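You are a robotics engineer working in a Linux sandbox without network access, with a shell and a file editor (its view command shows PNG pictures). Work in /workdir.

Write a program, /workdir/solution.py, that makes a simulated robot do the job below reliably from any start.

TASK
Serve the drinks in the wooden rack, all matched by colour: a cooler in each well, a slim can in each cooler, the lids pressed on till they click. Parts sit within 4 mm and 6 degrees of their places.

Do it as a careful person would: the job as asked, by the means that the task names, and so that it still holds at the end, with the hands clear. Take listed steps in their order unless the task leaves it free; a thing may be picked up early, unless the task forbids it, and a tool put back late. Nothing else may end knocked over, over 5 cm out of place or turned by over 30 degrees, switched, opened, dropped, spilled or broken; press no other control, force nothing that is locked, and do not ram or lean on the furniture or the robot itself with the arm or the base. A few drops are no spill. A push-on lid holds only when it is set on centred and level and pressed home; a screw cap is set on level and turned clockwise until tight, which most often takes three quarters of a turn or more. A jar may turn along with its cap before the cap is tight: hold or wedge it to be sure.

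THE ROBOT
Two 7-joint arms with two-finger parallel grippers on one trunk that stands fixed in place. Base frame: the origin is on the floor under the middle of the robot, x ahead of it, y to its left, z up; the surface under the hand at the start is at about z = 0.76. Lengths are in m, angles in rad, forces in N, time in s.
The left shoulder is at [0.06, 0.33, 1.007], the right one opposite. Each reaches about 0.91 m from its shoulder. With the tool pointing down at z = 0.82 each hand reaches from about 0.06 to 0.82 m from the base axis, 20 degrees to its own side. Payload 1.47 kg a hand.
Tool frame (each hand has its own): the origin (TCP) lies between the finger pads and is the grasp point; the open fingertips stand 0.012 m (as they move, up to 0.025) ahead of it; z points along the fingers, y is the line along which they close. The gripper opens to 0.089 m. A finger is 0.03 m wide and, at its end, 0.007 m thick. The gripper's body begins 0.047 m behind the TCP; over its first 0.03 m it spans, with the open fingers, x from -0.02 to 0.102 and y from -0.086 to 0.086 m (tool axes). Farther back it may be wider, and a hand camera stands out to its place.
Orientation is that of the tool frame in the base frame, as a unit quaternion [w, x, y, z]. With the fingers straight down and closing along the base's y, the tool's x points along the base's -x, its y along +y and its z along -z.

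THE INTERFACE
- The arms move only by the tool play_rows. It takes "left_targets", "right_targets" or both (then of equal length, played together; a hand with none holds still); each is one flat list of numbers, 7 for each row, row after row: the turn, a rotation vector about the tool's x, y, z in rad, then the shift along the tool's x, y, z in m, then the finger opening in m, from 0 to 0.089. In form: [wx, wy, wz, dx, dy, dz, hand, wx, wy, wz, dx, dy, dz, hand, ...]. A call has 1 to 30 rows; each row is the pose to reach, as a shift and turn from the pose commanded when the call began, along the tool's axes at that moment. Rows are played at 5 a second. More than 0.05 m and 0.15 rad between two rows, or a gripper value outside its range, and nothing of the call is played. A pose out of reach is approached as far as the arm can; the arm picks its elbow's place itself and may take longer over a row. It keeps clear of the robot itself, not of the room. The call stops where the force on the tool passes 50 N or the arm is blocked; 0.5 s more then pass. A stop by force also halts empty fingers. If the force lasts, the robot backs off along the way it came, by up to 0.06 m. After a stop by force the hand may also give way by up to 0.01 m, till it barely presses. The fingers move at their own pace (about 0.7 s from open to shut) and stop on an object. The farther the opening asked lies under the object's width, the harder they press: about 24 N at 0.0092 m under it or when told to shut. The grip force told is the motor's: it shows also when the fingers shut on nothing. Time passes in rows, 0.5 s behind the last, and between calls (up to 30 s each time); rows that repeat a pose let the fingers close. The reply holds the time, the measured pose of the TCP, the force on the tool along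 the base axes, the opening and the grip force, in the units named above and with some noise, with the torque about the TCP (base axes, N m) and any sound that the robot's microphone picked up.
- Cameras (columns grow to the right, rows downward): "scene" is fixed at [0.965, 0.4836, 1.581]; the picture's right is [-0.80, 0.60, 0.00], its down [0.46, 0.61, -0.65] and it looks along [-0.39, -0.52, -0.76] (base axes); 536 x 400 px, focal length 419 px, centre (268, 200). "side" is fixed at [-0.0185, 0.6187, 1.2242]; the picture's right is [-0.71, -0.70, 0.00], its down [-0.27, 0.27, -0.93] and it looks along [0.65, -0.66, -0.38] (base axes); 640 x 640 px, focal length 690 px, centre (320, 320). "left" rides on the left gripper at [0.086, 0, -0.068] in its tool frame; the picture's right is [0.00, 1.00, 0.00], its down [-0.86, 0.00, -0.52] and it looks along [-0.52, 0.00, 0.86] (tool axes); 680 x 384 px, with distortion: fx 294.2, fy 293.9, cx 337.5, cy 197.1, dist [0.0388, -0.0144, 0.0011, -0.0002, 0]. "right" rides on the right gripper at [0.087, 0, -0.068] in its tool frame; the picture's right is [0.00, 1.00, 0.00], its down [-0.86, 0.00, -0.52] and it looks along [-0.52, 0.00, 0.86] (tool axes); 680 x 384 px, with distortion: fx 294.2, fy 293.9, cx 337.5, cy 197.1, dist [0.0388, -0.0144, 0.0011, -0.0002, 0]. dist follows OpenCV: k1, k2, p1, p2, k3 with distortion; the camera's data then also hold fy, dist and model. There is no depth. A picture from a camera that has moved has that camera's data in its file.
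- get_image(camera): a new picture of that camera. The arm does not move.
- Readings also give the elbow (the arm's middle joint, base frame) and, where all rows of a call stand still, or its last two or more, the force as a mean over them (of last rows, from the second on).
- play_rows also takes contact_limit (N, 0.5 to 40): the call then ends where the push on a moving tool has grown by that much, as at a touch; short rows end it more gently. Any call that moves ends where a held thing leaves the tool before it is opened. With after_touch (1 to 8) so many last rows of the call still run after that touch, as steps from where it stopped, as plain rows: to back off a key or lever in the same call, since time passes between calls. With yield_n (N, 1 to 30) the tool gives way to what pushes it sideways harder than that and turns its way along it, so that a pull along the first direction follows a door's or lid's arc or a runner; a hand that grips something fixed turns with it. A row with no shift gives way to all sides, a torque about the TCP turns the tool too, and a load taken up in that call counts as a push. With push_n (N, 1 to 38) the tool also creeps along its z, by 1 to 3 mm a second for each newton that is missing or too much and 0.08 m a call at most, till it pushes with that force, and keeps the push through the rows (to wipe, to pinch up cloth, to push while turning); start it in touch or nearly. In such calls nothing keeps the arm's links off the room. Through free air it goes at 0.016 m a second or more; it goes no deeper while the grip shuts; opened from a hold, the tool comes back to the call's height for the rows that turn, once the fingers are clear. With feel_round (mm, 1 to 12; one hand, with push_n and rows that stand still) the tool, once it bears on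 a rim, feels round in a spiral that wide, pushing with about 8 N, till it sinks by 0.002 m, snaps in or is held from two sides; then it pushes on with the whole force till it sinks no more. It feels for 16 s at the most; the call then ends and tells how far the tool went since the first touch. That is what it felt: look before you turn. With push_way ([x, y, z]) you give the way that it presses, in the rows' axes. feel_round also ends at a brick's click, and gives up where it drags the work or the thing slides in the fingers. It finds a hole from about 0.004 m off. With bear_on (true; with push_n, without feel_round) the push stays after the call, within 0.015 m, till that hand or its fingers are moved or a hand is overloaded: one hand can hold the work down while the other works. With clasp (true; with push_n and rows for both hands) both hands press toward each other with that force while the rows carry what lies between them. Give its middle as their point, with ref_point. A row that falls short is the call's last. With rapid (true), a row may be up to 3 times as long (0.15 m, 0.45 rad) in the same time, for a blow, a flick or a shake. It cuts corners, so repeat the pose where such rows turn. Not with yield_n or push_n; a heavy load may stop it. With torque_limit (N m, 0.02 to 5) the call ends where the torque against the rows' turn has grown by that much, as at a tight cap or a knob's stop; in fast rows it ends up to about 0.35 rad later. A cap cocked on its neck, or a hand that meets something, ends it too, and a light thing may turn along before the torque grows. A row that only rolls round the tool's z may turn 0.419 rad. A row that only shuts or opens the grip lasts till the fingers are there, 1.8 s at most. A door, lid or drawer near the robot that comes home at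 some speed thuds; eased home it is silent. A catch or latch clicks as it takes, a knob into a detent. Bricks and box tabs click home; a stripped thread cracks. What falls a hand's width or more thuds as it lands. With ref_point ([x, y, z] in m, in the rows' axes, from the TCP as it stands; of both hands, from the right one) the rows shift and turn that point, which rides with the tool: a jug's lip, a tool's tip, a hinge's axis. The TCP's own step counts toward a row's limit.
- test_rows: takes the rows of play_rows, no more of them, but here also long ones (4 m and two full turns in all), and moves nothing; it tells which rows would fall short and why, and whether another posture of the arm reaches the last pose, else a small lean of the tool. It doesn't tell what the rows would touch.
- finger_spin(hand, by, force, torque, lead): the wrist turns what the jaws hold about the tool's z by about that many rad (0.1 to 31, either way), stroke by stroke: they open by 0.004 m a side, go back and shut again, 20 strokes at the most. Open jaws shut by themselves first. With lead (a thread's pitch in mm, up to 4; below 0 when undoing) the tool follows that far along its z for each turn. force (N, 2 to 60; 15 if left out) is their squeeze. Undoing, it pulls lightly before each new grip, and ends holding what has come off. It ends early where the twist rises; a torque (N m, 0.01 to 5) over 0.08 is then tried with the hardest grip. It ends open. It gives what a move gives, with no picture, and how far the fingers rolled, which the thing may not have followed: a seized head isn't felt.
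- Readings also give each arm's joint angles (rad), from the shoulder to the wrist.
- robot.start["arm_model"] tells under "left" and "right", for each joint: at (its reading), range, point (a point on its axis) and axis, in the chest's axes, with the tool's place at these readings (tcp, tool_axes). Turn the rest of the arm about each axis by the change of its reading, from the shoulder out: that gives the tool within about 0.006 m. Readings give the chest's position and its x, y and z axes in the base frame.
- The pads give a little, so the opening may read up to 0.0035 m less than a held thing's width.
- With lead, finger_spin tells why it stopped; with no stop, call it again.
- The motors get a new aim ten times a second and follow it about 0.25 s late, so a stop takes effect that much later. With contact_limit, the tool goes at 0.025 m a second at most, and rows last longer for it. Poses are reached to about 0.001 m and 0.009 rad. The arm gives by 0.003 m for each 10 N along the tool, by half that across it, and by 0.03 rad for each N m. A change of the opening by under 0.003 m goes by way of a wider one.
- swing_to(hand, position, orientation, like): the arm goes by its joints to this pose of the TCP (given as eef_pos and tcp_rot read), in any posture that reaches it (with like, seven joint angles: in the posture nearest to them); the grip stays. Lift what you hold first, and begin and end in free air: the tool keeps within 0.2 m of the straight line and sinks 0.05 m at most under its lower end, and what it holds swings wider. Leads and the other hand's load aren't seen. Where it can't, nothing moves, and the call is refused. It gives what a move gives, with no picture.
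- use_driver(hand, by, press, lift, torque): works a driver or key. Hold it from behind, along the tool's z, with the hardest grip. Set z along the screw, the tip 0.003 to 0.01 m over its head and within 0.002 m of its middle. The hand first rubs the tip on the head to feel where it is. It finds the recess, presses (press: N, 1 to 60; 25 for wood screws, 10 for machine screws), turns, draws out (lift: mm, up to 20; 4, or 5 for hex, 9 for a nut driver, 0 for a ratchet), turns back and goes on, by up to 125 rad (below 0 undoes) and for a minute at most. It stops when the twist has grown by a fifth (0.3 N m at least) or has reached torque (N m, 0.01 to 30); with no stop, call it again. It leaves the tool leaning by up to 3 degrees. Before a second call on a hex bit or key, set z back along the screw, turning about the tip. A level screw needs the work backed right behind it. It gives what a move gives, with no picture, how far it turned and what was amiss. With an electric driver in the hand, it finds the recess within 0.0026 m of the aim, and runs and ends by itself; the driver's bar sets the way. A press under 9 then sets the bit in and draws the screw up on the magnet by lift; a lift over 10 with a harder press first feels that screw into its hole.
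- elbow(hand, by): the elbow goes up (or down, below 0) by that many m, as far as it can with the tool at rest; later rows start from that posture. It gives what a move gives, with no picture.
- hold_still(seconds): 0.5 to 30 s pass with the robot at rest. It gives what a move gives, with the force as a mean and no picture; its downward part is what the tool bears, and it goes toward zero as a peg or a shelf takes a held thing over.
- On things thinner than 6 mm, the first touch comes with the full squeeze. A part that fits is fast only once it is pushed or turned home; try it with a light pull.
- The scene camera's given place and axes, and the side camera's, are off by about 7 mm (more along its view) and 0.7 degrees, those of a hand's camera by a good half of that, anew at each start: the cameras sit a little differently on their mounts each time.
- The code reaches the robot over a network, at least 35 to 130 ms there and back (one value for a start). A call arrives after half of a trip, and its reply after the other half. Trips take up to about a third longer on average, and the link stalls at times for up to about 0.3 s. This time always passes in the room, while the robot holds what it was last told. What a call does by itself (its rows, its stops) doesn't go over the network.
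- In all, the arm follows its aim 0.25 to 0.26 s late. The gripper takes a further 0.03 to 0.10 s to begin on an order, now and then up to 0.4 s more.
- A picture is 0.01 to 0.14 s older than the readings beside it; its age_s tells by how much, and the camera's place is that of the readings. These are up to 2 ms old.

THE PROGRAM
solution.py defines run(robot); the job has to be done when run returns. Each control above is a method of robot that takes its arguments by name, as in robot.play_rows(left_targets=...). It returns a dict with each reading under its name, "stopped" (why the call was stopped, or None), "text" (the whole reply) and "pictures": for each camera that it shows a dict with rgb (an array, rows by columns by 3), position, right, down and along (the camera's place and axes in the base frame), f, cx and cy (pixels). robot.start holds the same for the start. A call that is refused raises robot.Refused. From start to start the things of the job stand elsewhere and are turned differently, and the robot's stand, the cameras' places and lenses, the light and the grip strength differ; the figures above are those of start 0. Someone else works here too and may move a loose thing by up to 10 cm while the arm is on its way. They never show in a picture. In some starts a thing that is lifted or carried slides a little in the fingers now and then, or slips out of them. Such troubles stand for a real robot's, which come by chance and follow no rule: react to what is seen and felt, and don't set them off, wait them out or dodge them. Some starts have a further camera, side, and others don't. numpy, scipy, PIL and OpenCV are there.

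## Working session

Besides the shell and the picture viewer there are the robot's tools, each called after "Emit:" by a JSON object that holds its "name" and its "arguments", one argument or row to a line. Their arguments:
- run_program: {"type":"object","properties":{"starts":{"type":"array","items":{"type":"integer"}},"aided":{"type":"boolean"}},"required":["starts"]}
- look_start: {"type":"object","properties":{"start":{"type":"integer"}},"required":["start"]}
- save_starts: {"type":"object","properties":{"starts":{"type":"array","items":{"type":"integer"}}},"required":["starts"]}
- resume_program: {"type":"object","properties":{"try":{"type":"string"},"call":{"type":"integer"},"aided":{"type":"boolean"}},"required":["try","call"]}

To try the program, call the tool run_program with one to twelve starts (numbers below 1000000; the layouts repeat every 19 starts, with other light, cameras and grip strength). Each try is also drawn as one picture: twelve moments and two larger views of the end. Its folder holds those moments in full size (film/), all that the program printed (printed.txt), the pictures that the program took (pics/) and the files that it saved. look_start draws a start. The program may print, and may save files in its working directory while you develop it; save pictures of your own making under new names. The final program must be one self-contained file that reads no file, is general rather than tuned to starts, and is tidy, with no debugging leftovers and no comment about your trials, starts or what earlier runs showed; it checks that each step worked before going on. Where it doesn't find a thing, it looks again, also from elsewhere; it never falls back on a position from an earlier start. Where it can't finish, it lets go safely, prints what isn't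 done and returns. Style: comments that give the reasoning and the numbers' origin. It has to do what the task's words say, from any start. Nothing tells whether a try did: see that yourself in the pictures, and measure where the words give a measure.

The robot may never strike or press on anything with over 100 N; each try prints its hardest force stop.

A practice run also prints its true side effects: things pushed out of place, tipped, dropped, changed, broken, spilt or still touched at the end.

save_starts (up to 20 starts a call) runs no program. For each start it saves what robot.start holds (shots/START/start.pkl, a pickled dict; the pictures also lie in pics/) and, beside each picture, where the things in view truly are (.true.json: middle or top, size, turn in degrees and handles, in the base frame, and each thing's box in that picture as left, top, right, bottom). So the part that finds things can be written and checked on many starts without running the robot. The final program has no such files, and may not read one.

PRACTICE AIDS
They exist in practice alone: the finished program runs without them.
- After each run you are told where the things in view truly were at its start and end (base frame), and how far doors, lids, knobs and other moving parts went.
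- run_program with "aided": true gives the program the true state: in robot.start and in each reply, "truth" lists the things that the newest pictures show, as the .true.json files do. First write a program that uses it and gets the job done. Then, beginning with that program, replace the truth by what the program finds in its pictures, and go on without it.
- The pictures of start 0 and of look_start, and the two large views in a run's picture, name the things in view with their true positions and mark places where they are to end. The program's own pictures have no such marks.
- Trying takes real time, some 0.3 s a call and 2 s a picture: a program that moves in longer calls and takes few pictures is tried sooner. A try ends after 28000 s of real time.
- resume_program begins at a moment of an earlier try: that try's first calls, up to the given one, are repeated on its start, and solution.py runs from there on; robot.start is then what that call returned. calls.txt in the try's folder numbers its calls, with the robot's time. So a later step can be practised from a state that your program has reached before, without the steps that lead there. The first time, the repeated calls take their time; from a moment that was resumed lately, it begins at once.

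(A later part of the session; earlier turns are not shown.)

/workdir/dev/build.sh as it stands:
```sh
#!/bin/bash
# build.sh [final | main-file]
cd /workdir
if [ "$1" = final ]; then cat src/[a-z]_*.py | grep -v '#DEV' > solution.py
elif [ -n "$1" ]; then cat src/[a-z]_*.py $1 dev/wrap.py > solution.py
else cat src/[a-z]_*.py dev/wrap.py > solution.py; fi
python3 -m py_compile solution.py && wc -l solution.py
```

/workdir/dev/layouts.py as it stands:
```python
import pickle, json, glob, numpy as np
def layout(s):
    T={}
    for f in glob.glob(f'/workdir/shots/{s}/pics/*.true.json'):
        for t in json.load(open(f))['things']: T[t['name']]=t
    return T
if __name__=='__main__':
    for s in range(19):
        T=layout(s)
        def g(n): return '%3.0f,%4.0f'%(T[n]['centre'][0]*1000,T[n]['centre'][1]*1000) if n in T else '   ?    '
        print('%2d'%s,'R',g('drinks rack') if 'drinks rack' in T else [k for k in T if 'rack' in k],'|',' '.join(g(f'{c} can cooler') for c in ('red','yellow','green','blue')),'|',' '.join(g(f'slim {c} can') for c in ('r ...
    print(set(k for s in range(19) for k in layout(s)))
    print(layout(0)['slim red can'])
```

```bash
cd /workdir; cat src/e_scene.py src/d_outline.py
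```

```text
# ---------------------------------------------------------------- the scene

AREA = np.array([[0.25, -0.60], [1.10, 0.70]])       # all of the table that a hand can reach
CELL = 0.005


def colour_shares(views, kind, top):
    """Of the pixels on a thing's coloured surface, the share that each colour has."""
    labels = []
    for view in views:
        toward = view.position - top
        if kind == "can":
            # The band under its shoulder is the last to be hidden by its neighbours.
            if norm(toward[:2]) < 0.3 * toward[2]:
                continue
            ring = 0.0265 * level(bearing(toward) + np.linspace(-0.8, 0.8, 9))
            points = np.array([ring - drop * UP for drop in (0.024, 0.029, 0.034)])
        else:
            radii = {"well": (0.034, 0.036), "cooler": (0.025, 0.029), "lid": (0.01, 0.023)}[kind]
            points = np.array([r * level(np.linspace(0, 6, 16)) for r in radii])
        labels.extend(view.labels_at(top + points).ravel())
    counts = np.bincount(np.array(labels, int), minlength=UNSEEN + 1)
    return counts[:len(COLOURS)] / max(counts[:UNSEEN].sum(), 1)


def candidates(views, kind, z):
    """Places at this height where several pictures show this kind's circle, the best first."""
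    grid = ground_grid(*AREA, 0.002)
    # Spreading each score by a cell allows for errors of mounting and height; chance edges
    # score under 0.3.
    votes = sum(np.maximum(cv2.dilate(circle_scores(view, grid, z, SHAPES[kind].edges),
                                      np.ones((3, 3))) - 0.3, 0) for view in views)
    votes = ndimage.gaussian_filter(votes, 0.7)
    peaks = (votes == ndimage.maximum_filter(votes, 15)) & (votes > 0.7)
    return at_height(grid[peaks][np.argsort(-votes[peaks])[:8]], z)


def loose_level(kind):
    """The height of the circle on a thing that stands free."""
    return (TABLE if kind == "well" else GROUND) + SHAPES[kind].height - SHAPES[kind].bevel


def calibrate_on(views, mounts):
    """Any clear circle will do for this, whatever it belongs to. Returns whether there were enough."""
    tracks = [(kind, *track(views, kind, guess, 0.008)) for kind in SHAPES
              for guess in candidates(views, kind, loose_level(kind))[:4]]
    tracks = [(kind, point, sightings) for kind, point, sightings in tracks
              if len(sightings) >= 4 and abs(point[2] - loose_level(kind)) < 0.02]
    if len(tracks) >= 4:
        calibrate(mounts, tracks)
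    return len(tracks) >= 4


def tops_at(views, kind, z):
    """This kind's tops whose circle is within 8 mm of this height: (middle, sightings, colour shares)."""
    for guess in candidates(views, kind, z):
        point, sightings = track(views, kind, guess, 0.005)
        sightings = [s for s in sightings if norm(ray_misses(s, point)) < 1]
        scales = [s.scale * (s.view.position[2] - point[2]) / (s.view.position[2] - s.centre[2])
                  for s in sightings]
        if sightings and abs(point[2] - z) < 0.008 and abs(np.median(scales) - 1) < 0.04:
            top = point + SHAPES[kind].bevel * UP
            yield top, len(sightings), colour_shares(views, kind, top)


def find_things(views):
    """The middle of each upright thing's top, by (kind, colour)."""
    tops = {}

    def gather(kind, levels, least_sightings):
        found = [hit for z in levels for hit in tops_at(views, kind, z) if hit[1] >= least_sightings]
        for top, _, shares in sorted(found, key=lambda hit: -hit[1] * hit[2].max()):
            # A can mirrors its neighbours, so the clearest tops get their colours first.
            shares = shares * [(kind, colour) not in tops for colour in COLOURS]
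            # The rim or the floor of a well or a cooler looks like a lid.
            known = any(apart(top, other) < 0.03 and top[2] < other[2] + 0.005
                        for key, other in tops.items() if kind in (key[0], "lid"))
            if not known and shares.max() > max(0.25, 0.6 * shares.sum()):
                tops[kind, COLOURS[shares.argmax()]] = top

    for kind, shape in SHAPES.items():
        gather(kind, {loose_level(kind), RACK + shape.seated - shape.bevel}, 2)
    # A part at its final height hides the one that it sits on.
    for kind, colour in itertools.product(reversed(BELOW), COLOURS):
        top = tops.get((kind, colour))
        if top is not None and abs(top[2] - RACK - SHAPES[kind].seated) < 0.007:
            tops.setdefault((BELOW[kind], colour), at_height(top, RACK + SHAPES[BELOW[kind]].seated))
    # One that slipped may have come to stand on the rack or on another part. So wide a search
    # needs more proof.
    for kind in BELOW:
        if any((kind, colour) not in tops for colour in COLOURS):
            gather(kind, loose_level(kind) + np.arange(0.012, 0.17, 0.01), 4)
    return tops


def stereo_points(a, b, focal=230.0, size=480):
    """The surface points that two pictures share, up to 0.19 m above the table."""
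    base = norm(b.position - a.position)
    right = unit(b.position - a.position)
    along = unit(across(-UP, right))
    depth = a.position[2] - TABLE
    least = int(focal * base / (depth + 0.03))
    count = 16 * int(np.ceil((focal * base / (depth - 0.19) - least) / 16))
    u, v = np.meshgrid(np.arange(size + least + count), np.arange(size))
    rays = np.stack([(u - size / 2 - least - count) / focal, (v - size / 2) / focal, np.ones(u.shape)], -1)
    rays = rays @ np.array([right, np.cross(along, right), along])
    images, masks = [], []
    for view in (a, b):
        pixels = view.project(view.position + rays)
        images.append(np.clip(view.sample(view.tone, pixels), 0, 255).astype(np.uint8))
        masks.append(cv2.erode(view.sample(view.usable, pixels, False), np.ones((7, 7))) > 0)
    # P1 and P2 are OpenCV's advice for 5 x 5 blocks in three channels.
    matcher = cv2.StereoSGBM_create(least, count, 5, P1=600, P2=2400, disp12MaxDiff=1, preFilterCap=31,
                                    uniquenessRatio=12, speckleWindowSize=80, speckleRange=1)
    shift = matcher.compute(*images) / 16
    good = (shift > least) & masks[0] & masks[1][v, np.maximum(u - shift, 0).astype(int)]
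    return a.position + rays[good] * (focal * base / shift[good])[:, None]


def height_map(views):
    """The top surface over each cell (NaN where none shows), and whether it can be trusted."""
    low = np.append(AREA[0], TABLE - 3.5 * CELL)
    shape = (*ground_grid(*AREA, CELL).shape[:2], 42)
    levels = low[2] + (np.arange(shape[2]) + 0.5) * CELL

    def filled(points):
        cells = np.floor((points - low) / CELL + (0.5, 0.5, 0)).astype(int)
        hit = np.zeros(shape, bool)
        hit[tuple(cells[((cells >= 0) & (cells < shape)).all(axis=1)].T)] = True
        return hit

    votes, passes = np.zeros((2, *shape), np.float32)
    for a, b in itertools.combinations(views, 2):
        if 0.05 < apart(a.position, b.position) < 0.19:
            points = stereo_points(a, b)
            votes += filled(points)
            # Whatever was seen, the way to it is empty up to its last 20 mm.
            rays = points[::5] - a.position
            shares = (levels[:, None] - a.position[2]) / rays[:, 2]
            passes += filled(a.position + (shares[..., None] * rays)[levels[:, None] > points[::5, 2] + 0.02])
    # Depth is no sharper than three layers. A surface needs two votes, and as many as there
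    # are pairs that see through it.
    near, moment = (ndimage.convolve1d(values, np.ones(3), axis=2, mode="constant")
                    for values in (votes, votes * levels))
    solid = (near >= np.maximum(2, passes)) & (near >= ndimage.maximum_filter1d(near, 5, axis=2))
    layer = (solid * np.arange(shape[2])).argmax(axis=2)[..., None]
    near, moment = (np.take_along_axis(values, layer, axis=2)[..., 0] for values in (near, moment))
    heights = np.where(solid.any(axis=2), moment / np.maximum(near, 1), np.nan)
    # The hand's moving shadow gives false matches in mid-air. A real thing gets more votes
    # than they do, or hides the table under it.
    return heights, (near >= 4) | (votes[..., levels < TABLE + 0.01].sum(axis=2) == 0)


def guess_fallen(views, heights, tops, key):
    """A rough pose (x, y, azimuth, lean) for the middle of a part on its side, or None."""
    shape = SHAPES[key[0]]
    grid = at_height(ground_grid(*AREA, CELL), GROUND + shape.radius)
    free = np.all([apart(grid, top) > SHAPES[kind].radius + 0.004 for (kind, _), top in tops.items()], axis=0)
    labels = np.array([view.labels_at(grid) for view in views])
    paint = free * (labels == COLOURS.index(key[1])).sum(axis=0) / np.maximum((labels != UNSEEN).sum(axis=0), 4)
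    bulk = free & (heights > grid[..., 2]) & (heights < grid[..., 2] + 0.05)
    patch, guesses = ground_grid((-0.09, -0.09), (0.091, 0.091), CELL), []
    for azimuth in np.radians(np.arange(0, 180, 6)):
        outside = np.maximum(np.abs(patch @ level(azimuth)) - shape.height / 2,
                             norm(across(patch, level(azimuth))) - shape.radius)
        body, margin = (mask / mask.sum() for mask in (outside < 0, (outside > 0) & (outside < 0.015)))
        scores = cv2.filter2D(paint, -1, body) * cv2.filter2D(paint + bulk, -1, body - margin)
        guesses.append((scores.max(), *grid.reshape(-1, 3)[scores.argmax(), :2], azimuth, np.pi / 2))
    # A can is half covered in its colour and so scores about 0.5.
    score, *pose = max(guesses)
    return np.array(pose) if score > 0.25 else None


def resting(shape, poses):
    """Tops and axes for poses of a part on its side, with its lower end on the ground."""
    axes = leaning(poses[..., 2], poses[..., 3])
    z = GROUND + shape.radius * norm(axes[..., :2]) + shape.height / 2 * np.abs(axes[..., 2])
    return at_height(poses[..., :3], z) + shape.height / 2 * axes, axes


def top_likeness(views, key, end, axis):
    """A number that is greater for a fallen part's top than for its foot."""
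    colour, values = COLOURS.index(key[1]), []
    side = unit(np.cross(axis, UP))
    over, row = np.cross(side, axis), np.linspace(-0.012, 0.012, 9)[:, None] * side
    for view in views:
        if key[0] == "can":
            # Its white band lies 40 to 64 mm under the top.
            labels = view.labels_at(end - 0.052 * axis + 0.025 * over + row[None])
            values.extend(labels[labels != UNSEEN] != colour)
        else:
            # Lit from above, a cooler's mouth is darkest in its upper half, and its base in the lower.
            points = end + row + np.linspace(0.016, -0.018, 6)[:, None, None] * over
            if unit(view.position - end) @ axis > 0.2 and np.mean(view.labels_at(points) == colour) > 0.85:
                shade = np.log(view.sample(view.soft, view.project(points)).max(axis=-1) + 1)
                values.append(np.median(shade[3:]) - np.median(shade[:3]))
    return np.mean(values) if values else 0.0


def find_fallen(views, heights, tops, key):
    """(top, axis) of a can or a cooler that lies on its side, or None."""
    pose, shape = guess_fallen(views, heights, tops, key), SHAPES[key[0]]
    if pose is None:
        return None
    middle = at_height(pose[:3], GROUND + shape.radius)
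    near = sorted((view for view in views if view.labels_at(middle[None, None]) != UNSEEN),
                  key=lambda view: apart(view.position, middle))[:10]
    # The outline's score has many small peaks, so a shrinking cloud of trial poses climbs it.
    spread, random = np.array([0.005, 0.005, 0.08, 0.15]), np.random.default_rng(0)
    for _ in range(10):
        poses = random.normal(pose, spread, (500, 4))
        scores = np.mean([outline_scores(view, key[0], *resting(shape, poses)) for view in near], axis=0)
        best = poses[np.argsort(-scores)[:30]]
        pose, spread = best.mean(axis=0), 1.2 * best.std(axis=0)
    ends = [resting(shape, pose), resting(shape, pose + (0, 0, 0, np.pi))]
    say('fallen',key,'%.2f'%scores.max(),pose[:2]*1000,np.degrees(pose[2:]),['%.2f'%top_likeness(views,key,*e) for e in ends])  #DEV
    return max(ends, key=lambda end: top_likeness(views, key, *end)) if scores.max() > 0.3 else None


class Scene:
    """The parts as cylinders, and everything else as a height map."""

    def __init__(self, views):
        self.tops = find_things(views)
        self.fallen = {}                  # the axes of the parts that lie on their side
        heights, trusted = height_map(views)
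        for key in itertools.product(("cooler", "can"), COLOURS):
            found = key not in self.tops and find_fallen(views, heights, self.tops, key)
            if found:
                self.tops[key], self.fallen[key] = found
        self.map_clutter(heights, trusted)

    def map_clutter(self, heights, trusted):
        self.grid = ground_grid(*AREA, CELL)
        # Smoothed over 45 mm, stereo tells the table from the tray's floor 5 mm above it.
        bare = np.abs(ndimage.median_filter(np.nan_to_num(heights), 9) - TABLE) < 0.0045
        self.bare_radius = ndimage.distance_transform_edt(bare, CELL)
        clutter = np.nan_to_num(heights, nan=TABLE)
        for key, top in self.tops.items():
            # Stereo smears a thing's outline by up to 18 mm.
            middle = top - SHAPES[key[0]].height / 2 * self.fallen.get(key, UP)
            mine = self.distance(key, at_height(self.grid, middle[2])) < 0.018
            clutter[mine] = np.minimum(clutter[mine], RACK if self.in_rack(top) else TABLE)
        # False matches come as small specks; what is as low as the tray is left to touch.
        clutter = ndimage.median_filter(clutter, 3)
        blobs, _ = ndimage.label(clutter > TABLE + 0.018)
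        real = (blobs > 0) & (np.bincount(blobs.ravel(), trusted.ravel())[blobs] >= 20)
        self.clutter = np.where(real, clutter, 0)
        layers = TABLE + CELL * np.arange(50)
        self.distances = ndimage.distance_transform_edt(layers > self.clutter[..., None], CELL)

    def without(self, key):
        scene = copy.copy(self)
        scene.tops = {other: top for other, top in self.tops.items() if other != key}
        return scene

    def in_rack(self, point):
        return any(apart(point, top) < 0.02 for (kind, _), top in self.tops.items() if kind == "well")

    def seat(self, kind, colour):
        """Where this part's top is to be: over the middle of the one below it."""
        return at_height(self.tops[BELOW[kind], colour], RACK + SHAPES[kind].seated)

    def is_placed(self, kind, colour):
        if (kind, colour) not in self.tops or (BELOW[kind], colour) not in self.tops:
            return False
        # Only its seat holds a part at this height. Sideways, the rack may have been nudged
        # since the part below was last seen.
        top, seat = self.tops[kind, colour], self.seat(kind, colour)
        return apart(top, seat) < 0.01 and abs(top[2] - seat[2]) < 0.0035

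    def distance(self, key, points):
        shape, axis, offsets = SHAPES[key[0]], self.fallen.get(key, UP), points - self.tops[key]
        beside = norm(across(offsets, axis)) - shape.radius
        beyond = np.abs(offsets @ axis + shape.height / 2) - shape.height / 2
        return np.where((beside > 0) & (beyond > 0), np.hypot(beside, beyond), np.maximum(beside, beyond))

    def clearance(self, points, skip=()):
        """The distance from each point to the nearest thing."""
        cells = np.rint((points - np.append(AREA[0], TABLE)) / CELL).astype(int)
        inside = np.clip(cells, 0, np.array(self.distances.shape) - 1)
        gap = self.distances[inside[..., 0], inside[..., 1], inside[..., 2]] + CELL * norm(cells - inside)
        return np.min([gap] + [self.distance(key, points) for key in self.tops if key not in skip], axis=0)

    def free_spots(self, count):
        """Places on the bare table, 5 cm apart; those first that both hands reach with ease."""
        spots = at_height(self.grid[::2, ::2][self.bare_radius[::2, ::2] > 0.04], TABLE)
        room = self.clearance(spots + 0.01 * UP)
        strain = np.max([np.abs(apart(spots, shoulder(hand)) - 0.55) for hand in SIDE], axis=0)
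        chosen = []
        for spot in spots[room > 0.06][np.argsort((strain - 0.8 * np.minimum(room, 0.12))[room > 0.06])]:
            if len(chosen) < count and all(apart(spot, other) > 0.05 for other in chosen):
                chosen.append(spot)
        return chosen


def edge_support(view, lines, shown=True):
    """The share of a drawing that runs along edges. Each line has the shape (drawings, points, 3)."""
    lines = [view.project(line) for line in lines]
    pixels = np.hstack(lines)
    u, v = np.moveaxis(unit(np.hstack([np.gradient(line, axis=1) for line in lines])), -1, 0)
    seen = (view.sample(view.usable, pixels, False) > 0) & shown
    straight, slanted = np.moveaxis(view.sample(edge_field(view.tone, 1.0, 4.0), pixels), -1, 0)
    return (seen * ((v * v - u * u) * straight - 2 * u * v * slanted)).sum(axis=1) / (seen.sum(axis=1) + 5)


def outline_scores(view, kind, tops, axes):
    """For each pose of a part, the share of its rim, sides and foot that runs along edges."""
    shape = SHAPES[kind]
    tops, axes = tops[:, None], axes[:, None]
    toward = across(view.position - tops, axes)
    front, side = unit(toward), np.cross(axes, unit(toward))
    facing = np.arccos(np.minimum(shape.radius / norm(toward), 1))      # half the wall that shows

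    def on_wall(radius, angle, drop):
        ring = np.cos(angle)[..., None] * front + np.sin(angle)[..., None] * side
        return tops + radius * ring - np.reshape(drop, (-1, 1)) * axes

    down = np.linspace(0.2, 0.85, int(shape.height / 0.012) + 2) * shape.height
    lines = [on_wall(shape.edges[0], np.linspace(0, 2 * np.pi, 48), shape.bevel),
             on_wall(shape.radius, facing * np.linspace(-1, 1, 20), shape.height - shape.taper),
             on_wall(shape.radius, facing, down), on_wall(shape.radius, -facing, down)]
    return edge_support(view, lines, (facing > 0.5) | (np.arange(68 + 2 * len(down)) < 48))


def round_about(top, step):
    """Level places within 3 mm of a top."""
    return at_height(ground_grid(top[:2] - 0.003, top[:2] + 0.0031, step), top[2]).reshape(-1, 3)


def stands_at(view, kind, top):
    """Whether a part stands at this place. Near the lens its outline tells best."""
    tops = round_about(top, 0.001)
    return outline_scores(view, kind, tops, np.tile(UP, (len(tops), 1))).max() > 0.45


def held_height(view, kind, top):
    """The height of a held part's rim, which may have slid down from `top` by up to 35 mm."""
    tops = np.vstack([round_about(top - slid * UP, 0.0005) for slid in np.arange(0, 0.036, 0.001)])
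    ring = level(np.linspace(0, 2 * np.pi, 96))
    return tops[edge_support(view, [tops[:, None] + r * ring for r in SHAPES[kind].edges]).argmax(), 2]
```

```bash
cd /workdir; cat src/c_see.py src/d_fit.py; cat dev/wrap.py; cat dev/m_drop.py; cat dev/f.sh dev/g.sh
```

```text
# ---------------------------------------------------------------- pictures

GREY, DARK, OTHER, UNSEEN = 4, 5, 6, 7


def colour_labels(rgb):
    """Per pixel: an index into COLOURS, GREY, DARK or OTHER."""
    hue, saturation, value = cv2.split(cv2.cvtColor(rgb / np.float32(255), cv2.COLOR_RGB2HSV))
    labels = np.full(hue.shape, OTHER, np.uint8)
    labels[saturation < 0.42] = GREY
    # Wood and tiles have hues of 20 to 30 degrees, between red and yellow. Yellow in deep shade
    # comes close to that, but is fully saturated. In glare the strong channels clip: colours
    # pale, and yellow goes to 60 degrees.
    glare = (value > 0.9) & (saturation > 0.25)
    labels[((hue < 16) | (hue > 335)) & ((saturation > 0.5) | (glare & (hue < 11)))] = 0
    labels[(hue < 72) & (((hue > 34) & (saturation > 0.55)) | ((hue > 28) & (saturation > 0.94))
                         | ((hue > 48) & glare))] = 1
    labels[(hue > 76) & (hue < 170) & (saturation > 0.22)] = 2
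    labels[(hue > 195) & (hue < 275) & (saturation > 0.2)] = 3
    labels[value < 0.05] = DARK
    return labels


class View:
    """A hand camera's picture. `mount` is the camera's error (turn, shift), shared by all its pictures.

    The camera's place is worked out from the tool's reading rather than taken from the picture:
    the two differ by about a millimetre, and it is the tool that has to meet the part.
    """

    def __init__(self, picture, mount, tool_position, tool_axes, opening):
        self.mount = mount
        self.given_position = tool_position + tool_axes @ CAMERA
        self.given_axes = CAMERA_AXES @ tool_axes.T
        self.focal = np.array([picture["f"], picture.get("fy", picture["f"])])
        self.middle = np.array([picture["cx"], picture["cy"]])
        self.dist = np.array(picture.get("dist", np.zeros(5)), float)
        rgb = np.asarray(picture["rgb"], np.float32)
        self.soft = cv2.GaussianBlur(rgb, (0, 0), 0.6)
        # The square root lifts the hand's shadow without blowing up the grain as a log would.
        self.tone = 16 * np.sqrt(self.soft + 4)
        self.labels = colour_labels(cv2.GaussianBlur(rgb, (0, 0), 0.9))
        self.usable = np.zeros(self.labels.shape, np.uint8)
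        self.usable[3:-2, 2:-2] = 1
        outline = finger_outline(opening)
        root = (opening / 2 - 0.002, outline[4, 1])
        for part, side in itertools.product((outline[:4], outline[3:]), (-1, 1)):
            corners = [(x, side * y, z) for x in (-0.016, 0.016) for y, z in (*part, root)]
            self.hide(tool_position + np.array(corners) @ tool_axes.T, margin=6)

    @property
    def axes(self):
        return turn(self.mount[:3]) @ self.given_axes

    @property
    def position(self):
        return self.given_position + self.mount[3:] @ self.given_axes

    def hide(self, points, margin=4):
        """Takes the convex hull of these points out of use."""
        hull = cv2.convexHull(np.clip(self.project(points), -2000, 2000).astype(np.int32))
        cv2.fillConvexPoly(self.usable, hull, 0)
        cv2.polylines(self.usable, [hull], True, 0, 2 * margin)

    def project(self, points):
        local = (points - self.position) @ self.axes.T
        depth = np.maximum(local[..., 2], 1e-3)
        x, y = local[..., 0] / depth, local[..., 1] / depth
        k1, k2, p1, p2, k3 = self.dist
        r2 = np.minimum(x * x + y * y, 2.2)      # the lens model folds back past the corners
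        gain = 1 + r2 * (k1 + r2 * (k2 + r2 * k3))
        u = x * gain + 2 * p1 * x * y + p2 * (r2 + 2 * x * x)
        v = y * gain + p1 * (r2 + 2 * y * y) + 2 * p2 * x * y
        return np.stack([u, v], axis=-1) * self.focal + self.middle

    def sample(self, image, pixels, blend=True, outside=0):
        grid = np.clip(pixels, -1e4, 1e4).astype(np.float32)
        grid = grid.reshape(-1, pixels.shape[-2], 2)
        values = cv2.remap(image, grid, None, cv2.INTER_LINEAR if blend else cv2.INTER_NEAREST,
                           borderValue=outside)
        return values.reshape(pixels.shape[:-1] + image.shape[2:])

    def labels_at(self, points):
        pixels = self.project(points)
        labels = self.sample(self.labels, pixels, False, UNSEEN)
        return np.where(self.sample(self.usable, pixels, False) > 0, labels, UNSEEN)

    def pixel_size(self, point):
        return max((point - self.position) @ self.axes[2], 0.03) / self.focal[0]


def ground_grid(low, high, step):
    x, y = np.meshgrid(np.arange(low[0], high[0], step), np.arange(low[1], high[1], step),
                       indexing="ij")
    return np.stack([x, y, np.zeros_like(x)], axis=-1)


def edge_field(image, blur, grain):
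    """Per pixel, an edge's normal as (cos, sin) of twice its angle, so that its sign drops out.

    All edges well above the grain have length 1 and so count alike.
    """
    image = cv2.GaussianBlur(image, (0, 0), blur) if blur else image
    gx, gy = (cv2.Sobel(image, cv2.CV_32F, dx, 1 - dx, scale=1 / 8) for dx in (1, 0))
    xx, yy, xy = (gx * gx).sum(-1), (gy * gy).sum(-1), (gx * gy).sum(-1)
    return np.stack([xx - yy, 2 * xy], axis=-1) / (xx + yy + grain ** 2)[..., None]


def circle_scores(view, grid, z, radii):
    """For each cell: how much of a level circle round it runs along edges (1 = all of it)."""
    step = grid[1, 0, 0] - grid[0, 0, 0]
    pixels = view.project(grid + z * UP)
    coarse = step / view.pixel_size(at_height(view.position, z))
    tone = cv2.GaussianBlur(view.tone, (0, 0), 0.4 * coarse) if coarse > 1.5 else view.tone
    seen = cv2.erode(view.sample(view.usable, pixels, False), np.ones((3, 3)))
    field = edge_field(view.sample(tone, pixels), 0, 6.0) * seen[..., None]
    span = np.arange(-int(radii[0] / step) - 2, int(radii[0] / step) + 3) * step
    u, v = np.meshgrid(span, span)
    ring = sum(np.exp(-0.5 * ((np.hypot(u, v) - r) / (0.45 * step)) ** 2) for r in radii)
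    angle = 2 * np.arctan2(v, u)
    return sum(cv2.filter2D(field[..., k], -1, ring / ring.sum() * wave(angle))
               for k, wave in enumerate((np.cos, np.sin)))


# ---------------------------------------------------------------- circles

@dataclass
class Sighting:
    """A circle as one picture shows it: where the ray to its middle meets the assumed level."""
    view: View
    centre: np.ndarray
    scale: float        # seen size over true size; above 1 it stands higher than assumed
    support: float      # the share of the circle that has an edge on it

    def __post_init__(self):
        self.ray = self.view.axes @ (self.centre - self.view.position)

    def centre_at(self, z):
        ray = self.ray @ self.view.axes
        return self.view.position + ray * (z - self.view.position[2]) / ray[2]

    def height_by_size(self):
        eye = self.view.position[2]
        return eye - (eye - self.centre[2]) / self.scale


def line_offsets(view, points, normals, reach, width=0.0):
    """Seeks an edge across each point, or with a width a bright line: (offset, strength)."""
    steps = np.linspace(-1, 1, 13) * reach
    size = view.pixel_size(points.mean(axis=0))
    lines = points[:, None] + steps[None, :, None] * normals[:, None]
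    half = max(0.85 * width, 1.7 * size if width else 0.6 * size) * normals[:, None]
    inner, on, outer = (view.sample(view.soft, view.project(lines + k * half)) for k in (-1, 0, 1))
    if width:
        response = (on - (inner + outer) / 2).max(axis=-1)
        contrast = 2 * np.minimum((on - inner).max(axis=-1), (on - outer).max(axis=-1))
    else:
        response = contrast = np.linalg.norm(outer - inner, axis=-1)
    peak = (response[:, 1:-1] >= response[:, :-2]) & (response[:, 1:-1] > response[:, 2:])
    best = 1 + np.argmax(response[:, 1:-1] * peak * np.exp(-(steps[1:-1] / reach) ** 2), axis=1)
    rows = np.arange(len(points))
    before, top, after = (response[rows, best + k] for k in (-1, 0, 1))
    shift = 0.5 * (before - after) / np.minimum(before - 2 * top + after, -1e-6)
    seen = view.sample(view.usable, view.project(lines), False).all(axis=1)
    # Grain grows with the root of the brightness.
    strength = 8 * contrast[rows, best] / np.sqrt(on[rows, best].mean(axis=-1) + 10)
    return (steps[best] + np.clip(shift, -1, 1) * (steps[1] - steps[0]),
            strength * (seen & peak[rows, best - 1]))


def sight(view, kind, guess, reach):
    """Finds this kind's top within `reach` of the guess and fits it to a fraction of a pixel."""
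    shape = SHAPES[kind]
    if (guess - view.position) @ view.axes[2] < 0.04:
        return None
    size = view.pixel_size(guess)
    step = max(0.001, size)
    span = shape.radius + reach + 5 * step
    grid = ground_grid(guess[:2] - span, guess[:2] + span, step)
    scores = circle_scores(view, grid, guess[2], shape.edges)
    scores[np.linalg.norm(grid[..., :2] - guess[:2], axis=-1) > reach + step] = -1
    cell = np.unravel_index(scores.argmax(), scores.shape)
    if scores[cell] < 0.25:
        return None
    centre, true_radius = grid[cell] + guess[2] * UP, shape.edges[0] - shape.wall / 2
    radius = true_radius
    normals = level(np.linspace(0, 2 * np.pi, 120, endpoint=False))
    design = np.column_stack([normals[:, :2], np.ones(len(normals))])
    for window in (max(2.5 * size, 0.002), 2.5 * size, 2 * size, 2 * size):
        offset, strength = line_offsets(view, centre + radius * normals, normals, window, shape.wall)
        trust = np.clip((strength - 2.5) / 8, 0, 1)
        change = np.zeros(3)
        for tolerance in (2.0, 1.0, 0.5, 0.4):
            miss = (offset - design @ change) / size
            weight = trust / (1 + (miss / tolerance) ** 2) ** 2
            # The damping holds the size where only an arc shows.
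            change = np.linalg.solve(design.T @ (design * weight[:, None]) + np.diag([0.1, 0.1, 2]),
                                     design.T @ (weight * offset) - [0, 0, 2 * (radius - true_radius)])
        centre = centre + [change[0], change[1], 0]
        radius += change[2]
    return Sighting(view, centre, radius / true_radius, np.mean((strength > 4) & (np.abs(miss) < 0.9)))


def ray_misses(sighting, point):
    """By how many pixels a point lies off the sighting's ray."""
    view = sighting.view
    local = view.axes @ (point - view.position)
    return (local[:2] / local[2] - sighting.ray[:2] / sighting.ray[2]) * view.focal


def triangulate(sightings, guess, height_spread):
    def misses(point):
        return np.concatenate([ray_misses(s, point) * s.support ** 2 for s in sightings]
                              + [[0.3 * (point[2] - guess[2]) / height_spread]])
    return least_squares(misses, guess, loss="cauchy", f_scale=0.7, x_scale=0.001).x


def track(views, kind, guess, reach):
    """One circle in several pictures: its middle, and the sightings that agree on it."""
    sightings = [sight(view, kind, guess, reach) for view in views]
    sightings = [s for s in sightings if s and s.support > 0.7 and abs(s.scale - 1) < 0.1]
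    return (triangulate(sightings, guess, 0.01) if sightings else guess), sightings


def calibrate(mounts, tracks):
    """Solves for the hand cameras' mounting errors. tracks: (kind, middle, sightings)."""
    spread = np.tile([0.007] * 3 + [0.004] * 3, len(mounts))      # as the cameras are specified
    seen = [(i, s) for i, (_, _, sightings) in enumerate(tracks) for s in sightings]
    index = np.array([i for i, _ in seen])
    camera = np.array([[s.view.mount is mount for mount in mounts].index(True) for _, s in seen])
    given_axes = np.array([s.view.given_axes for _, s in seen])
    given_position = np.array([s.view.given_position for _, s in seen])
    flat = np.array([s.ray[:2] / s.ray[2] for _, s in seen])
    weight = np.array([s.view.focal * s.support ** 2 for _, s in seen])
    wells = np.array([kind == "well" for kind, _, _ in tracks])
    count = len(spread)

    def misses(values):
        errors, points = values[:count].reshape(-1, 6)[camera], values[count:].reshape(-1, 3)
        local = np.einsum("nij,nj->ni", given_axes, points[index] - given_position) - errors[:, 3:]
        local = Rotation.from_rotvec(errors[:, :3]).apply(local)
        # Views from above tell little of a common error in height: the rack's top settles it.
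        rack = (points[wells, 2] - RACK) / 0.002
        pixels = ((local[:, :2] / local[:, 2:] - flat) * weight).ravel()
        # Past a third of a pixel a miss counts less and less.
        pixels = np.sign(pixels) * tolerance * np.sqrt(np.log1p((pixels / tolerance) ** 2))
        return np.concatenate([pixels, 0.2 * values[:count] / spread, rack])

    values = np.concatenate(list(mounts) + [point for _, point, _ in tracks])
    for tolerance in (2.0, 0.3):
        values = least_squares(misses, values, x_scale=0.001, max_nfev=25).x
    for mount, errors in zip(mounts, values[:count].reshape(-1, 6)):
        mount[:] = errors


# ======== dev wrapper (not part of the final program)
import pickle, time as _time
np.set_printoptions(precision=1, suppress=True, linewidth=250)
LOGF = None
def say(*a):
    print(*a, file=LOGF, flush=True)
def true_things(r):
    T = {}
    for t in r.get('truth', []) or []:
        n = t['name'].split()
        if n[0] == 'slim': T['can', n[1]] = t
        elif n[-1] in ('cooler', 'lid'): T[n[-1], n[0]] = t
    return T
class Spy:
    def __init__(s, robot):
        s.r = robot; s.rack = np.zeros(2); s.start = robot.start; s.Refused = robot.Refused; s.log = []; s.last = robot.start; s.n = 0; s.T = true_things(robot.start); s.t0 = _time.time()
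    def __getattr__(s, name):
        f = getattr(s.r, name)
        def call(**kw):
            s.n += 1
            try: r = f(**kw)
            except s.Refused as e:
                say(s.n, name, 'REFUSED', e); raise
            s.T.update(true_things(r))
            if name == 'get_image':
                s.log.append((s.n, kw['camera'], r, {k: v for k, v in s.last.items() if k not in ('pictures', 'truth', 'arm_model')}))
                say(s.n, 'pic', len(s.log) - 1, kw['camera'])
            elif name == 'test_rows': say(s.n, 'test', r['text'])
            else:
                s.last = r
                h = kw.get('hand') or ('left' if 'left_targets' in kw else 'right')
                w, x, y, z = r[h + '_tcp_rot']; R = Rotation.from_quat([x, y, z, w]).as_matrix(); p = np.array(r[h + '_eef_pos'])
                extra = [l for l in r['text'].split('\n') if l and not l.startswith(('left_', 'right_', 'chest', 'time_s')) and 'allow a turn' not in l and l != r['stopped']]
                near = ''
                for k, t in true_things(r).items():
                    c = np.array(t['centre']); top = c + [0, 0, SHAPES[k[0]].height / 2]
                    if norm(top - p) < 0.045 or norm(c - p) < 0.045:
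                        az = np.arctan2(R[0, 1], -R[1, 1]); near += f" [{k[1]} {k[0]} rel {turn([0, 0, -az]) @ (top - p) * 1000} tilt {t['tilt']}]"
                for t in r.get('truth', []) or []:
                    if t['name'] == 'drinks rack':
                        c = np.array(t['centre'][:2])
                        if norm(c - getattr(s, 'rack', c + 1)) > 0.0007: near += f' RACK {c * 1000} {t["yaw"]}'; s.rack = c
                opts = {k: v for k, v in kw.items() if not k.endswith('targets') and k not in ('hand', 'orientation', 'like', 'position')}
                st = (r['stopped'] or '')
                st = 'TOUCH' if 'changed by as much' in st else st
                say(s.n, h[0].upper(), len(kw.get(h + '_targets', [])) // 7, 't%.0f' % r['time_s'], p * 1000, 'az%.0f t%.1f' % (np.degrees(np.arctan2(R[0, 1], -R[1, 1])), np.degrees(np.arctan2(R[2, 0], -R[2, 2]))),
                    'F', np.array(r[h + '_force']), 'g%.1f/%.0f' % (r[h + '_grip_width'] * 1000, r[h + '_finger_force']), 'e%.2f q%s' % (r[h + '_elbow'][2], np.array(r[h + '_joint angles'])), opts or '', st, [e for e in extra if 'changed by as much' not in e] or '', near)
            return r
        return call
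_run = run
def run(robot):
    global LOGF, SPY, print
    LOGF = open('log.txt', 'w'); SPY = Spy(robot)
    import builtins, traceback
    def print(*a, **k):
        builtins.print(*a, **k)
        if 'file' not in k: builtins.print('>>', *a, file=LOGF, flush=True)
    try: _run(SPY)
    except Exception: print(traceback.format_exc())
    finally:
        say('real time', round(_time.time() - SPY.t0), 'cpu', round(_time.process_time()))
        pickle.dump(SPY.log, open('log.pkl', 'wb'))
def TRUE(key):
    t = SPY.T.get(key)
    return np.r_[t['centre'][:2], t['foot_top_z'][1]] if t else np.full(3, np.nan)


RNG = np.random.default_rng()
class Dropped(Exception): pass
def drop_move(arm, waypoints, step, width):
    poses = pulled_in(arm.hand, eased([arm.aim, *waypoints], step))
    k = RNG.integers(3, min(len(poses) - 1, 26))
    rows = [[*turn_between(arm.aim_axes, tool_rotation(p)), *(p[:3] - arm.aim[:3]) @ arm.aim_axes, arm.opening if i < k - 1 else width + 0.01] for i, p in enumerate(poses[:k + 2])]
    arm.opening = width + 0.01
    arm.read(arm.call("play_rows", **{f"{arm.hand}_targets": np.ravel(rows).tolist()}))
    return k, len(poses), poses[k]

def run(robot):
    job = Job(robot)
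    for arm in job.arms.values():
        arm.unwind()
    job.survey()
    count = collections.Counter(); seat = job.seat; spoiled = set()
    def dropping(arm, key, grip, place):
        count[key] += 1
        if count[key] > 1: return seat(arm, key, grip, place)
        move = arm.move
        def fake(*w, step=0.04):
            raise Dropped(*drop_move(arm, w, step, grip.width))
        arm.move = fake
        try: seat(arm, key, grip, place)
        finally: del arm.move
    job.seat = dropping
    for _ in range(30):
        keys = job.pending()
        if not keys: break
        try:
            plan = choose_transfer(job.scene, keys); before = dict(job.scene.tops)
            job.transfer(plan)
        except Dropped as d:
            arm = job.arms[plan.hand]; arm.move(at_height(arm.aim, 1.12)); 
            arm.move(np.array([*(arm.aim[:2] - 0.08 * level(arm.aim[3])[:2]), 1.12, arm.aim[3], 0.5])); arm.look(); arm.rest()
            arm.call("get_image", camera="scene")
            k, n, p = d.args; out = []
            for key, t in SPY.T.items():
                top = TRUE(key)
                if key in spoiled: continue
                if key == plan.key or t['tilt'] > 4 or (key in before and norm(top - before[key]) > 0.01):
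                    out.append(f"{name(key)} {np.array(t['centre']) * 1000} tilt {t['tilt']}")
                if t['tilt'] > 6:
                    spoiled.add(key); job.setbacks[key[1]] = 99; job.scene.tops.pop(key, None)
                else: job.scene.tops[key] = top
            say('DROP', name(plan.key), k, n, 'foot', (plan.grip.top(p) - SHAPES[plan.key[0]].height * UP) * 1000, '->', '; '.join(out), 'pic', len(SPY.log) - 2)
        except Trouble as t:
            say('TROUBLE', t); job.setbacks.update(c for _, c in keys)
            for key, t in SPY.T.items():
                if key not in spoiled: job.scene.tops[key] = TRUE(key)
            if sum(v for v in job.setbacks.values() if v < 50) > 14: break
#!/bin/bash
sed -e 's/ e[01]\.[0-9]* q\[[^]]*\]//' -e 's/  */ /g' -e "s/{'contact_limit': \([0-9.]*\)}/lim\1/" -e "s/, 'push_way': \[[^]]*\]//" -e 's/np.float64//g' -e 's/array//g' -e "s/[()']//g" /workdir/runs/$1/log.txt | grep -v "^ e "
#!/bin/bash
sed -e 's/ e[01]\.[0-9]* q/ q/' -e 's/  */ /g' -e "s/{'contact_limit': \([0-9.]*\)}/lim\1/" -e "s/, 'push_way': \[[^]]*\]//" -e 's/np.float64//g' -e 's/array//g' -e "s/[()']//g" -e 's/out of reach, approached as far as the arm can/OOR/' /workdir/runs/$1/log.txt | grep -v "^ e "
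```

```bash
cd /workdir; bash dev/build.sh; (time python3 dev/t5.py) 2>&1 | tail -30
```

```text
1551 solution.py
0 bco:R20 gco:L42 rco:L20 yco:L42 bca:R20 gca:R28 rca:R10 yca:R10 gli:R23 rli:L23 yli:L30 bli:R37(c10 g21 a6 d-13 r2) 16s
1 bco:R20 gco:L42 rco:R10 yco:L28 bca:R20 gca:R28 yca:R10 rca:R10 gli:R23 rli:L23 yli:L30 bli:L8>0.50,0.00 bli:R16 17s
2 gco:R20 bco:R10 rco:R10 yco:L42 gca:R20 bca:R20 yca:R10 rca:R10 gli:R16 bli:R30 rli:L23 yli:L37(c9 g15 a6 d-13 r152) 16s
3 gco:R20 rco:R10 yco:R20 bco:L47(c12 g10 a14 d3 r2)>0.39,0.01 bco:R10 gca:R20 bca:R20 yca:R10 rca:R10 gli:R16 bli:R23 rli:R23 yli:R37(c9 g15 a6 d-13 r9) 13s
4 gco:L28 rco:L10 yco:L20 bco:L35(c10 g9 a0 d-5 r18) gca:L28 bca:R28 rca:L10 yca:R20 gli:L23 rli:L8 yli:L23 bli:L37(c7 g27 a6 d-13 r262) 15s
5 gco:R20 bco:R42 rco:R10 yco:R20(c5 g8 a0 d3 r19) bca:R20 gca:R28 yca:R10 rca:R10 gli:R23 bli:R30 rli:L30 yli:L-18(c7 g20 a0 d-12 r26)>0.50,0.00 yli:R8 16s
6 bco:R10 gco:R28 rco:R10 yco:R42 gca:R20 bca:R20 yca:R10 rca:R10 gli:R16 bli:R23 rli:R30 yli:L16>0.50,0.00 yli:R8 12s
7 gco:R20 rco:L20 bco:R47 yco:R20 gca:R20 bca:R20 yca:R10 rca:R10 gli:R16 bli:R30 rli:L23 yli:L37(c9 g14 a6 d-13 r126) 12s
8 bco:R10 gco:R20 rco:R10 yco:R20 gca:R20 bca:R20 yca:R10 rca:R10 gli:R16 bli:R23 rli:R30 yli:R37(c10 g15 a6 d-13 r5) 12s
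9 bco:R20 rco:R10 gco:R20 yco:R20 bca:R20 gca:R28 yca:R10 rca:R10 gli:R30 bli:R30 rli:L23 yli:L37(c9 g15 a6 d-13 r139) 13s
10 bco:R20 gco:R20 rco:R10 yco:R20(c4 g8 a0 d3 r54) bca:R20 gca:R20 yca:R10 rca:R10 gli:R23 bli:R23 rli:R23 yli:R37(c8 g25 a6 d-13 r12) 12s
11 gco:R20 rco:L28 bco:R42 yco:R20 bca:R20 gca:R20 yca:R10 rca:R10 gli:R23 bli:R30 rli:L23 yli:L37(c10 g15 a6 d-13 r126) 11s
12 gco:R20 rco:R10 bco:R42 yco:R20 bca:R20 gca:R28 yca:R10 rca:R10 gli:R23 rli:L23 bli:R37(c7 g15 a6 d-13 r19) yli:L37(c9 g15 a6 d-13 r139) 11s
13 bco:R20 gco:R28 rco:R10 yco:R42 bca:R20 gca:R28 yca:R10 rca:R10 gli:R23 bli:R30 rli:L23 yli:L37(c10 g15 a6 d-13 r136) 11s
14 gco:R20 rco:R10 yco:R20 bco:R47(c8 g24 a8 d3 r8) bca:R20 gca:R28 yca:R10 rca:R10 gli:R23 bli:R37(c7 g13 a6 d-13 r21) rli:L30 yli:L-9>0.50,0.00 yli:R8 11s
15 bco:R20 gco:L42 rco:L20 yco:L28 gca:R28 bca:R20 yca:R10 rca:R10 rli:L23 gli:L37(c8 g16 a6 d-13 r365) yli:L30 bli:L8>0.50,0.00 bli:R16 14s
16 gco:R20 bco:R10 rco:R10 yco:R20 bca:R20 gca:R28 rca:R10 yca:R10 gli:R23 bli:R30 rli:L23 yli:L37(c9 g15 a6 d-13 r140) 13s
17 gco:L42 rco:L20 yco:L28 bco:R47(c12 g13 a14 d3 r3) bca:R20 gca:R28 yca:R10 rca:R10 gli:R23 rli:L23 yli:L30 bli:L8>0.50,0.00 bli:R16 16s
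18 bco:R20 gco:L42 rco:L20 yco:L42 gca:R28 bca:R20 yca:R10 rca:R10 gli:R23 rli:L23 yli:L30 bli:L16>0.50,0.00 bli:R16 17s

real	4m19.965s
user	4m18.218s
sys	0m1.732s
```

Emit:
{"name": "resume_program", "arguments": {
  "try": "runs/020_start304",
  "call": 144,
  "aided": true
}}

```text
start 304: the program ran to its end; ended at 839 s after 266 calls; force stops 0; side effects: drinks red cooler on the floor; drinks green cooler on the floor; drinks green cooler was dropped, not set down; drinks yellow cooler was dropped, not set down; drinks red cooler was dropped, not set down; drinks blue can was dropped, not set down; picture: runs/030_start304/film.png
truly, at the start (base frame, m): drinks rack middle [0.736, -0.138, 0.777], turned -91.0 degrees; red can cooler middle [0.549, 0.213, 0.809], turned -90.0 degrees; slim red can middle [0.64, 0.033, 0.832], turned -110.0 degrees; yellow can cooler middle [0.733, 0.122, 0.809], turned -90.0 degrees; slim yellow can middle [0.556, 0.106, 0.832], turned 5.0 degrees; green can cooler middle [0.641, 0.213, 0.809], turned -90.0 degrees; slim green can middle [0.545, -0.049, 0.827], turned -141.0 degrees; blue can cooler middle [0.732, 0.032, 0.809], turned -90.0 degrees; slim blue can middle [0.641, 0.123, 0.832], turned -68.0 degrees; red can lid middle [0.733, 0.212, 0.773], turned -90.0 degrees; yellow can lid middle [0.733, 0.302, 0.773], turned -90.0 degrees; green can lid middle [0.549, 0.303, 0.773], turned -90.0 degrees; blue can lid middle [0.641, 0.303, 0.773], turned -90.0 degrees; salt shaker middle [0.59, -0.21, 0.804], turned -90.0 degrees; tumbler middle [0.61, -0.35, 0.806], turned -90.0 degrees; serving tray middle [0.641, 0.168, 0.764], turned -90.0 degrees
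truly, at the end (base frame, m): drinks rack middle [0.736, -0.138, 0.777], turned -91.0 degrees; red can cooler middle [0.812, -1.177, 0.03], turned 2.0 degrees; slim red can middle [0.641, 0.033, 0.832], turned -111.0 degrees; yellow can cooler middle [0.688, -0.184, 0.818], turned 145.0 degrees; slim yellow can middle [0.556, 0.106, 0.832], turned 5.0 degrees; green can cooler middle [0.132, 0.295, 0.03], turned -8.0 degrees; slim green can middle [0.545, -0.049, 0.827], turned -141.0 degrees; blue can cooler middle [0.783, -0.187, 0.818], turned -148.0 degrees; slim blue can middle [0.659, 0.199, 0.792], turned 27.0 degrees; red can lid middle [0.735, 0.212, 0.773], turned -90.0 degrees; yellow can lid middle [0.733, 0.302, 0.773], turned -90.0 degrees; green can lid middle [0.549, 0.303, 0.773], turned -90.0 degrees; blue can lid middle [0.642, 0.305, 0.773], turned -90.0 degrees; salt shaker middle [0.59, -0.21, 0.804], turned -90.0 degrees; tumbler middle [0.61, -0.35, 0.806], turned -90.0 degrees
truly, parts that move: orange can ring pull turns from 0 (shut) to 100 (open) degrees: -0 at the start, -0 to -0 on the way, -0 at the end; cassette slot flap turns from 0 (shut) to 90 (open) degrees: -0 at the start, -0 to -0 on the way, -0 at the end; sound switch slides from 0 (shut) to 7 (open) mm: 0 at the start, 0 to 0 on the way, 0 at the end
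Looking again: no picture shows the red cooler or the green cooler.
Looking again: no picture shows the red cooler or the green cooler.
Looking again: no picture shows the red cooler or the green cooler.
Looking again: no picture shows the red cooler or the green cooler.
Looking again: no picture shows the red cooler or the green cooler.
Had to stop: dev limit.
Not in place: red cooler, green cooler, red can, yellow can, green can, blue can, red lid, yellow lid, green lid, blue lid.
```

```bash
cd /workdir; bash dev/g.sh 030_start304 | cut -c1-260 | sed -n 24,75p
```

```text
24 pic 10 left
25 L 18 t326 [ 359.7 380. 1140. ] az-0 t17.1 F [1.1 0.2 0.2] g88.3/0 q[-0.2 -0.8 0. 2.3 0.1 1.4 -0.2] 
26 R 5 t327 [ 370. -320.5 1091.7] az-0 t25.1 F [0.2 0.2 1. ] g89.0/0 q[-0. -1. 0. 2.6 0. 1.1 0. ] 
27 pic 11 right
28 R 8 t329 [ 505.8 -323. 1096.9] az-25 t31.0 F [-0.2 0. -0.5] g89.0/0 q[-0.3 -0.5 0.4 2.3 -0.1 0.8 0.6] 
29 pic 12 right
30 R 10 t332 [ 621.3 -347.5 1087.4] az10 t31.0 F [ 0. -0.2 0.4] g89.0/0 q[-0.1 -0.1 0.1 2. 0.2 0.7 -0.4] 
31 pic 13 right
32 R 9 t335 [ 758.3 -254.7 1050.3] az-20 t44.9 F [-0.9 0.4 0.4] g89.0/0 q[ 0.2 0.3 0. 1.6 -0.7 0.6 1. ] 
33 pic 14 right
34 R 12 t338 [ 634.7 -221.4 1081.6] az25 t25.2 F [ 0.2 -0.1 -0.1] g89.0/0 q[-0.2 0. 0.3 1.8 0.1 0.9 -0.4] 
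35 pic 15 right
36 R 9 t340 [ 748.5 -107.8 1051.8] az20 t39.6 F [ 0.3 0.4 -0.3] g89.0/0 q[ 0.1 0.4 0.3 1.6 -0.1 0.5 0. ] 
37 pic 16 right
38 R 7 t342 [ 642.5 -53.3 1077.3] az20 t31.1 F [-0.1 -0.1 -1. ] g89.0/0 q[ 0.2 0.2 0.3 1.7 -0.2 0.7 0.2] 
39 pic 17 right
40 R 14 t346 [ 565.3 -95.4 1067. ] az75 t20.3 F [-1.1 0. -0.1] g89.0/0 q[-0. 0.1 0.4 1.7 0.3 1.1 -1.1] 
41 pic 18 right
42 R 15 t349 [ 518.2 -188. 1094.7] az15 t34.7 F [ 0.7 -1.4 0.9] g89.0/0 q[-0.2 -0.5 0.5 2.3 0.3 0.7 -0.2] 
43 pic 19 right
44 R 9 t352 [ 418.2 -62.5 1086.7] az35 t30.9 F [-0.7 0.9 0.1] g89.0/0 q[ 0. -0.6 0.5 2.4 0.4 0.8 -0.3] 
45 pic 20 right
46 R 10 t354 [ 407.3 -242.1 1082.6] az70 t14.9 F [0.5 0. 0.4] g89.0/0 q[ 0.1 -0.5 0. 2.2 0.3 1.3 -1.2] 
47 pic 21 right
fallen cooler, yellow 0.43 [ 564.6 -115.9] [47.8 90. ] [-0.21, 0.33]
fallen can, blue 0.51 [657.9 200.8] [116.4 89.3] [1.00, 0.52]
found 14 [cooler, yellow, [-30. , -33.5, -38.5], can, blue, [-30.9, 61.8, -36.8]]
48 R 18 t389 [ 359.6 -380.3 1139.7] az0 t17.5 F [ 0. -0.3 0.2] g89.0/0 q[-0.4 -0.8 0.1 2.3 0.2 1.4 -0.3] 
pick cooler, yellow left tilt 84 cost 8.0 False
49 L 16 t393 [ 464. 95.3 1048.2] az-73 t4.0 F [-0.4 0.4 -0.5] g74.5/0 q[ 0.2 -0.1 0.3 1.9 0.1 1.3 -0.8] 
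50 L 15 t396 [ 548.5 -133.1 973.3] az-132 t-6.0 F [-0.6 0.3 0. ] g74.5/0 q[ 0.6 0.9 0.4 0.8 -0.4 1.5 -1.4] 
51 L 17 t402 [ 548.6 -133.3 838.7] az-132 t-6.0 F [0.4 0.2 0.3] g74.5/0 q[ 0.6 0.9 0.4 1.1 -0.4 1.2 -1.3] lim5 [yellow cooler rel [-24.6 -0. -5.7] tilt 90]
52 L 6 t404 [ 548.6 -133.9 799.7] az-132 t-6.0 F [ 0.1 1.2 -0.4] g74.5/0 q[ 0.6 0.9 0.4 1.2 -0.5 1.1 -1.3] lim5 [yellow cooler rel [-25. -0.4 33.3] tilt 90]
53 L 1 t406 [ 548.2 -134. 799.4] az-132 t-6.1 F [-0.1 -0.2 -0.9] g58.9/26 q[ 0.6 0.9 0.4 1.2 -0.5 1.1 -1.3] [yellow cooler rel [-25.4 -0.3 33.6] tilt 90]
54 L 24 t411 [ 528.5 -105.7 1064. ] az-101 t-1.0 F [-0.7 -0.2 -0.3] g58.9/27 q[ 0.6 0.8 0.4 0.7 -0.3 1.7 -0.9] [yellow cooler rel [-24.1 0. 32. ] tilt 85]
55 L 23 t416 [ 454.5 -1.3 1063.9] az13 t17.2 F [ 0.6 0.4 -0.4] g58.9/26 q[ 0.6 -0. 0.3 1.8 -0.3 1.2 1.1] [yellow cooler rel [-19.1 -0.4 25.1] tilt 67]
56 L 18 t420 [ 454.5 -1.7 1093.7] az13 t83.8 F [-0.7 0.3 -0.6] g58.9/27 q[ 0.6 -0.1 0.6 2.3 -1.6 1.3 2.2] [yellow cooler rel [ 9.6 -0.5 19.3] tilt 1]
57 L 16 t426 [454.2 -1.7 968.4] az13 t83.8 F [ 0. 0.9 -0.6] g58.9/26 q[ 0.6 0.2 0.6 2.3 -1.7 1.5 2.5] lim3 [yellow cooler rel [ 9.9 -0.6 18.6] tilt 1]
58 L 16 t431 [454.6 -1.1 842.9] az13 t83.9 F [ 0.1 0.7 -0.4] g58.9/26 q[ 0.7 0.6 0.5 2.2 -1.9 1.6 2.7] lim3 [yellow cooler rel [ 9.6 -0.1 19.1] tilt 1]
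59 L 10 t433 [454. -1.5 829.3] az13 t83.7 F [-0.5 0.3 0. ] g58.9/26 q[ 0.7 0.6 0.5 2.2 -1.9 1.7 2.8] lim3 TOUCH [yellow cooler rel [10.1 -0.8 18.7] tilt 1]
60 L 1 t434 [454. -1.5 829.3] az13 t83.7 F [-0.2 -0.5 1. ] g75.2/0 q[ 0.7 0.6 0.5 2.2 -1.9 1.7 2.8] [yellow cooler rel [10.1 -0.8 18.7] tilt 0]
61 L 11 t437 [454.3 -1.5 880. ] az13 t83.7 F [-0.9 0.5 0.2] g75.2/0 q[ 0.6 0.5 0.5 2.3 -1.8 1.6 2.7] lim8 [yellow cooler rel [ 9.8 -0.7 -32. ] tilt 0]
62 L 12 t440 [464.4 0.9 974.5] az13 t54.9 F [-0.3 -0.1 0.7] g75.2/0 q[ 0.4 0. 0.5 2.2 -1.2 0.9 2. ] 
63 pic 22 left
measure cooler, yellow moved, [ 4.1, -0.1], err, [ 0.1, -0.1], size -0.4 sup 1.00
64 L 19 t445 [ 361.7 381.4 1139.1] az-0 t17.0 F [-0.3 -0.3 -0.3] g75.2/0 q[ 0.6 -0.9 -0.4 2.3 -0.4 1.5 0.3] 
pick cooler, yellow right tilt 10 cost 0.7 True
65 R 19 t450 [403.7 -19.2 972.9] az17 t17.6 F [-0.6 0.4 0.1] g89.0/0 q[-0.3 -0.4 1. 2.3 0.3 0.8 0.2] 
66 pic 23 right
measure cooler, yellow moved, [-0.7, 0.2], err, [-0.7, 0.1], size -0.3 sup 1.00
67 R 6 t452 [463.2 0.7 973.3] az17 t10.3 F [-0.1 0.5 0.1] g74.6/0 q[-0.5 0.1 1.2 2. -0.3 0.9 0.6] 
68 R 11 t456 [462.7 0.2 887.7] az17 t10.2 F [-0.4 0.4 0.4] g74.6/0 q[-0.3 0.3 1.1 2.1 -0.5 0.8 0.8] lim5 [yellow cooler rel [ 1.2 -0.6 -39.7] tilt 0]
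```

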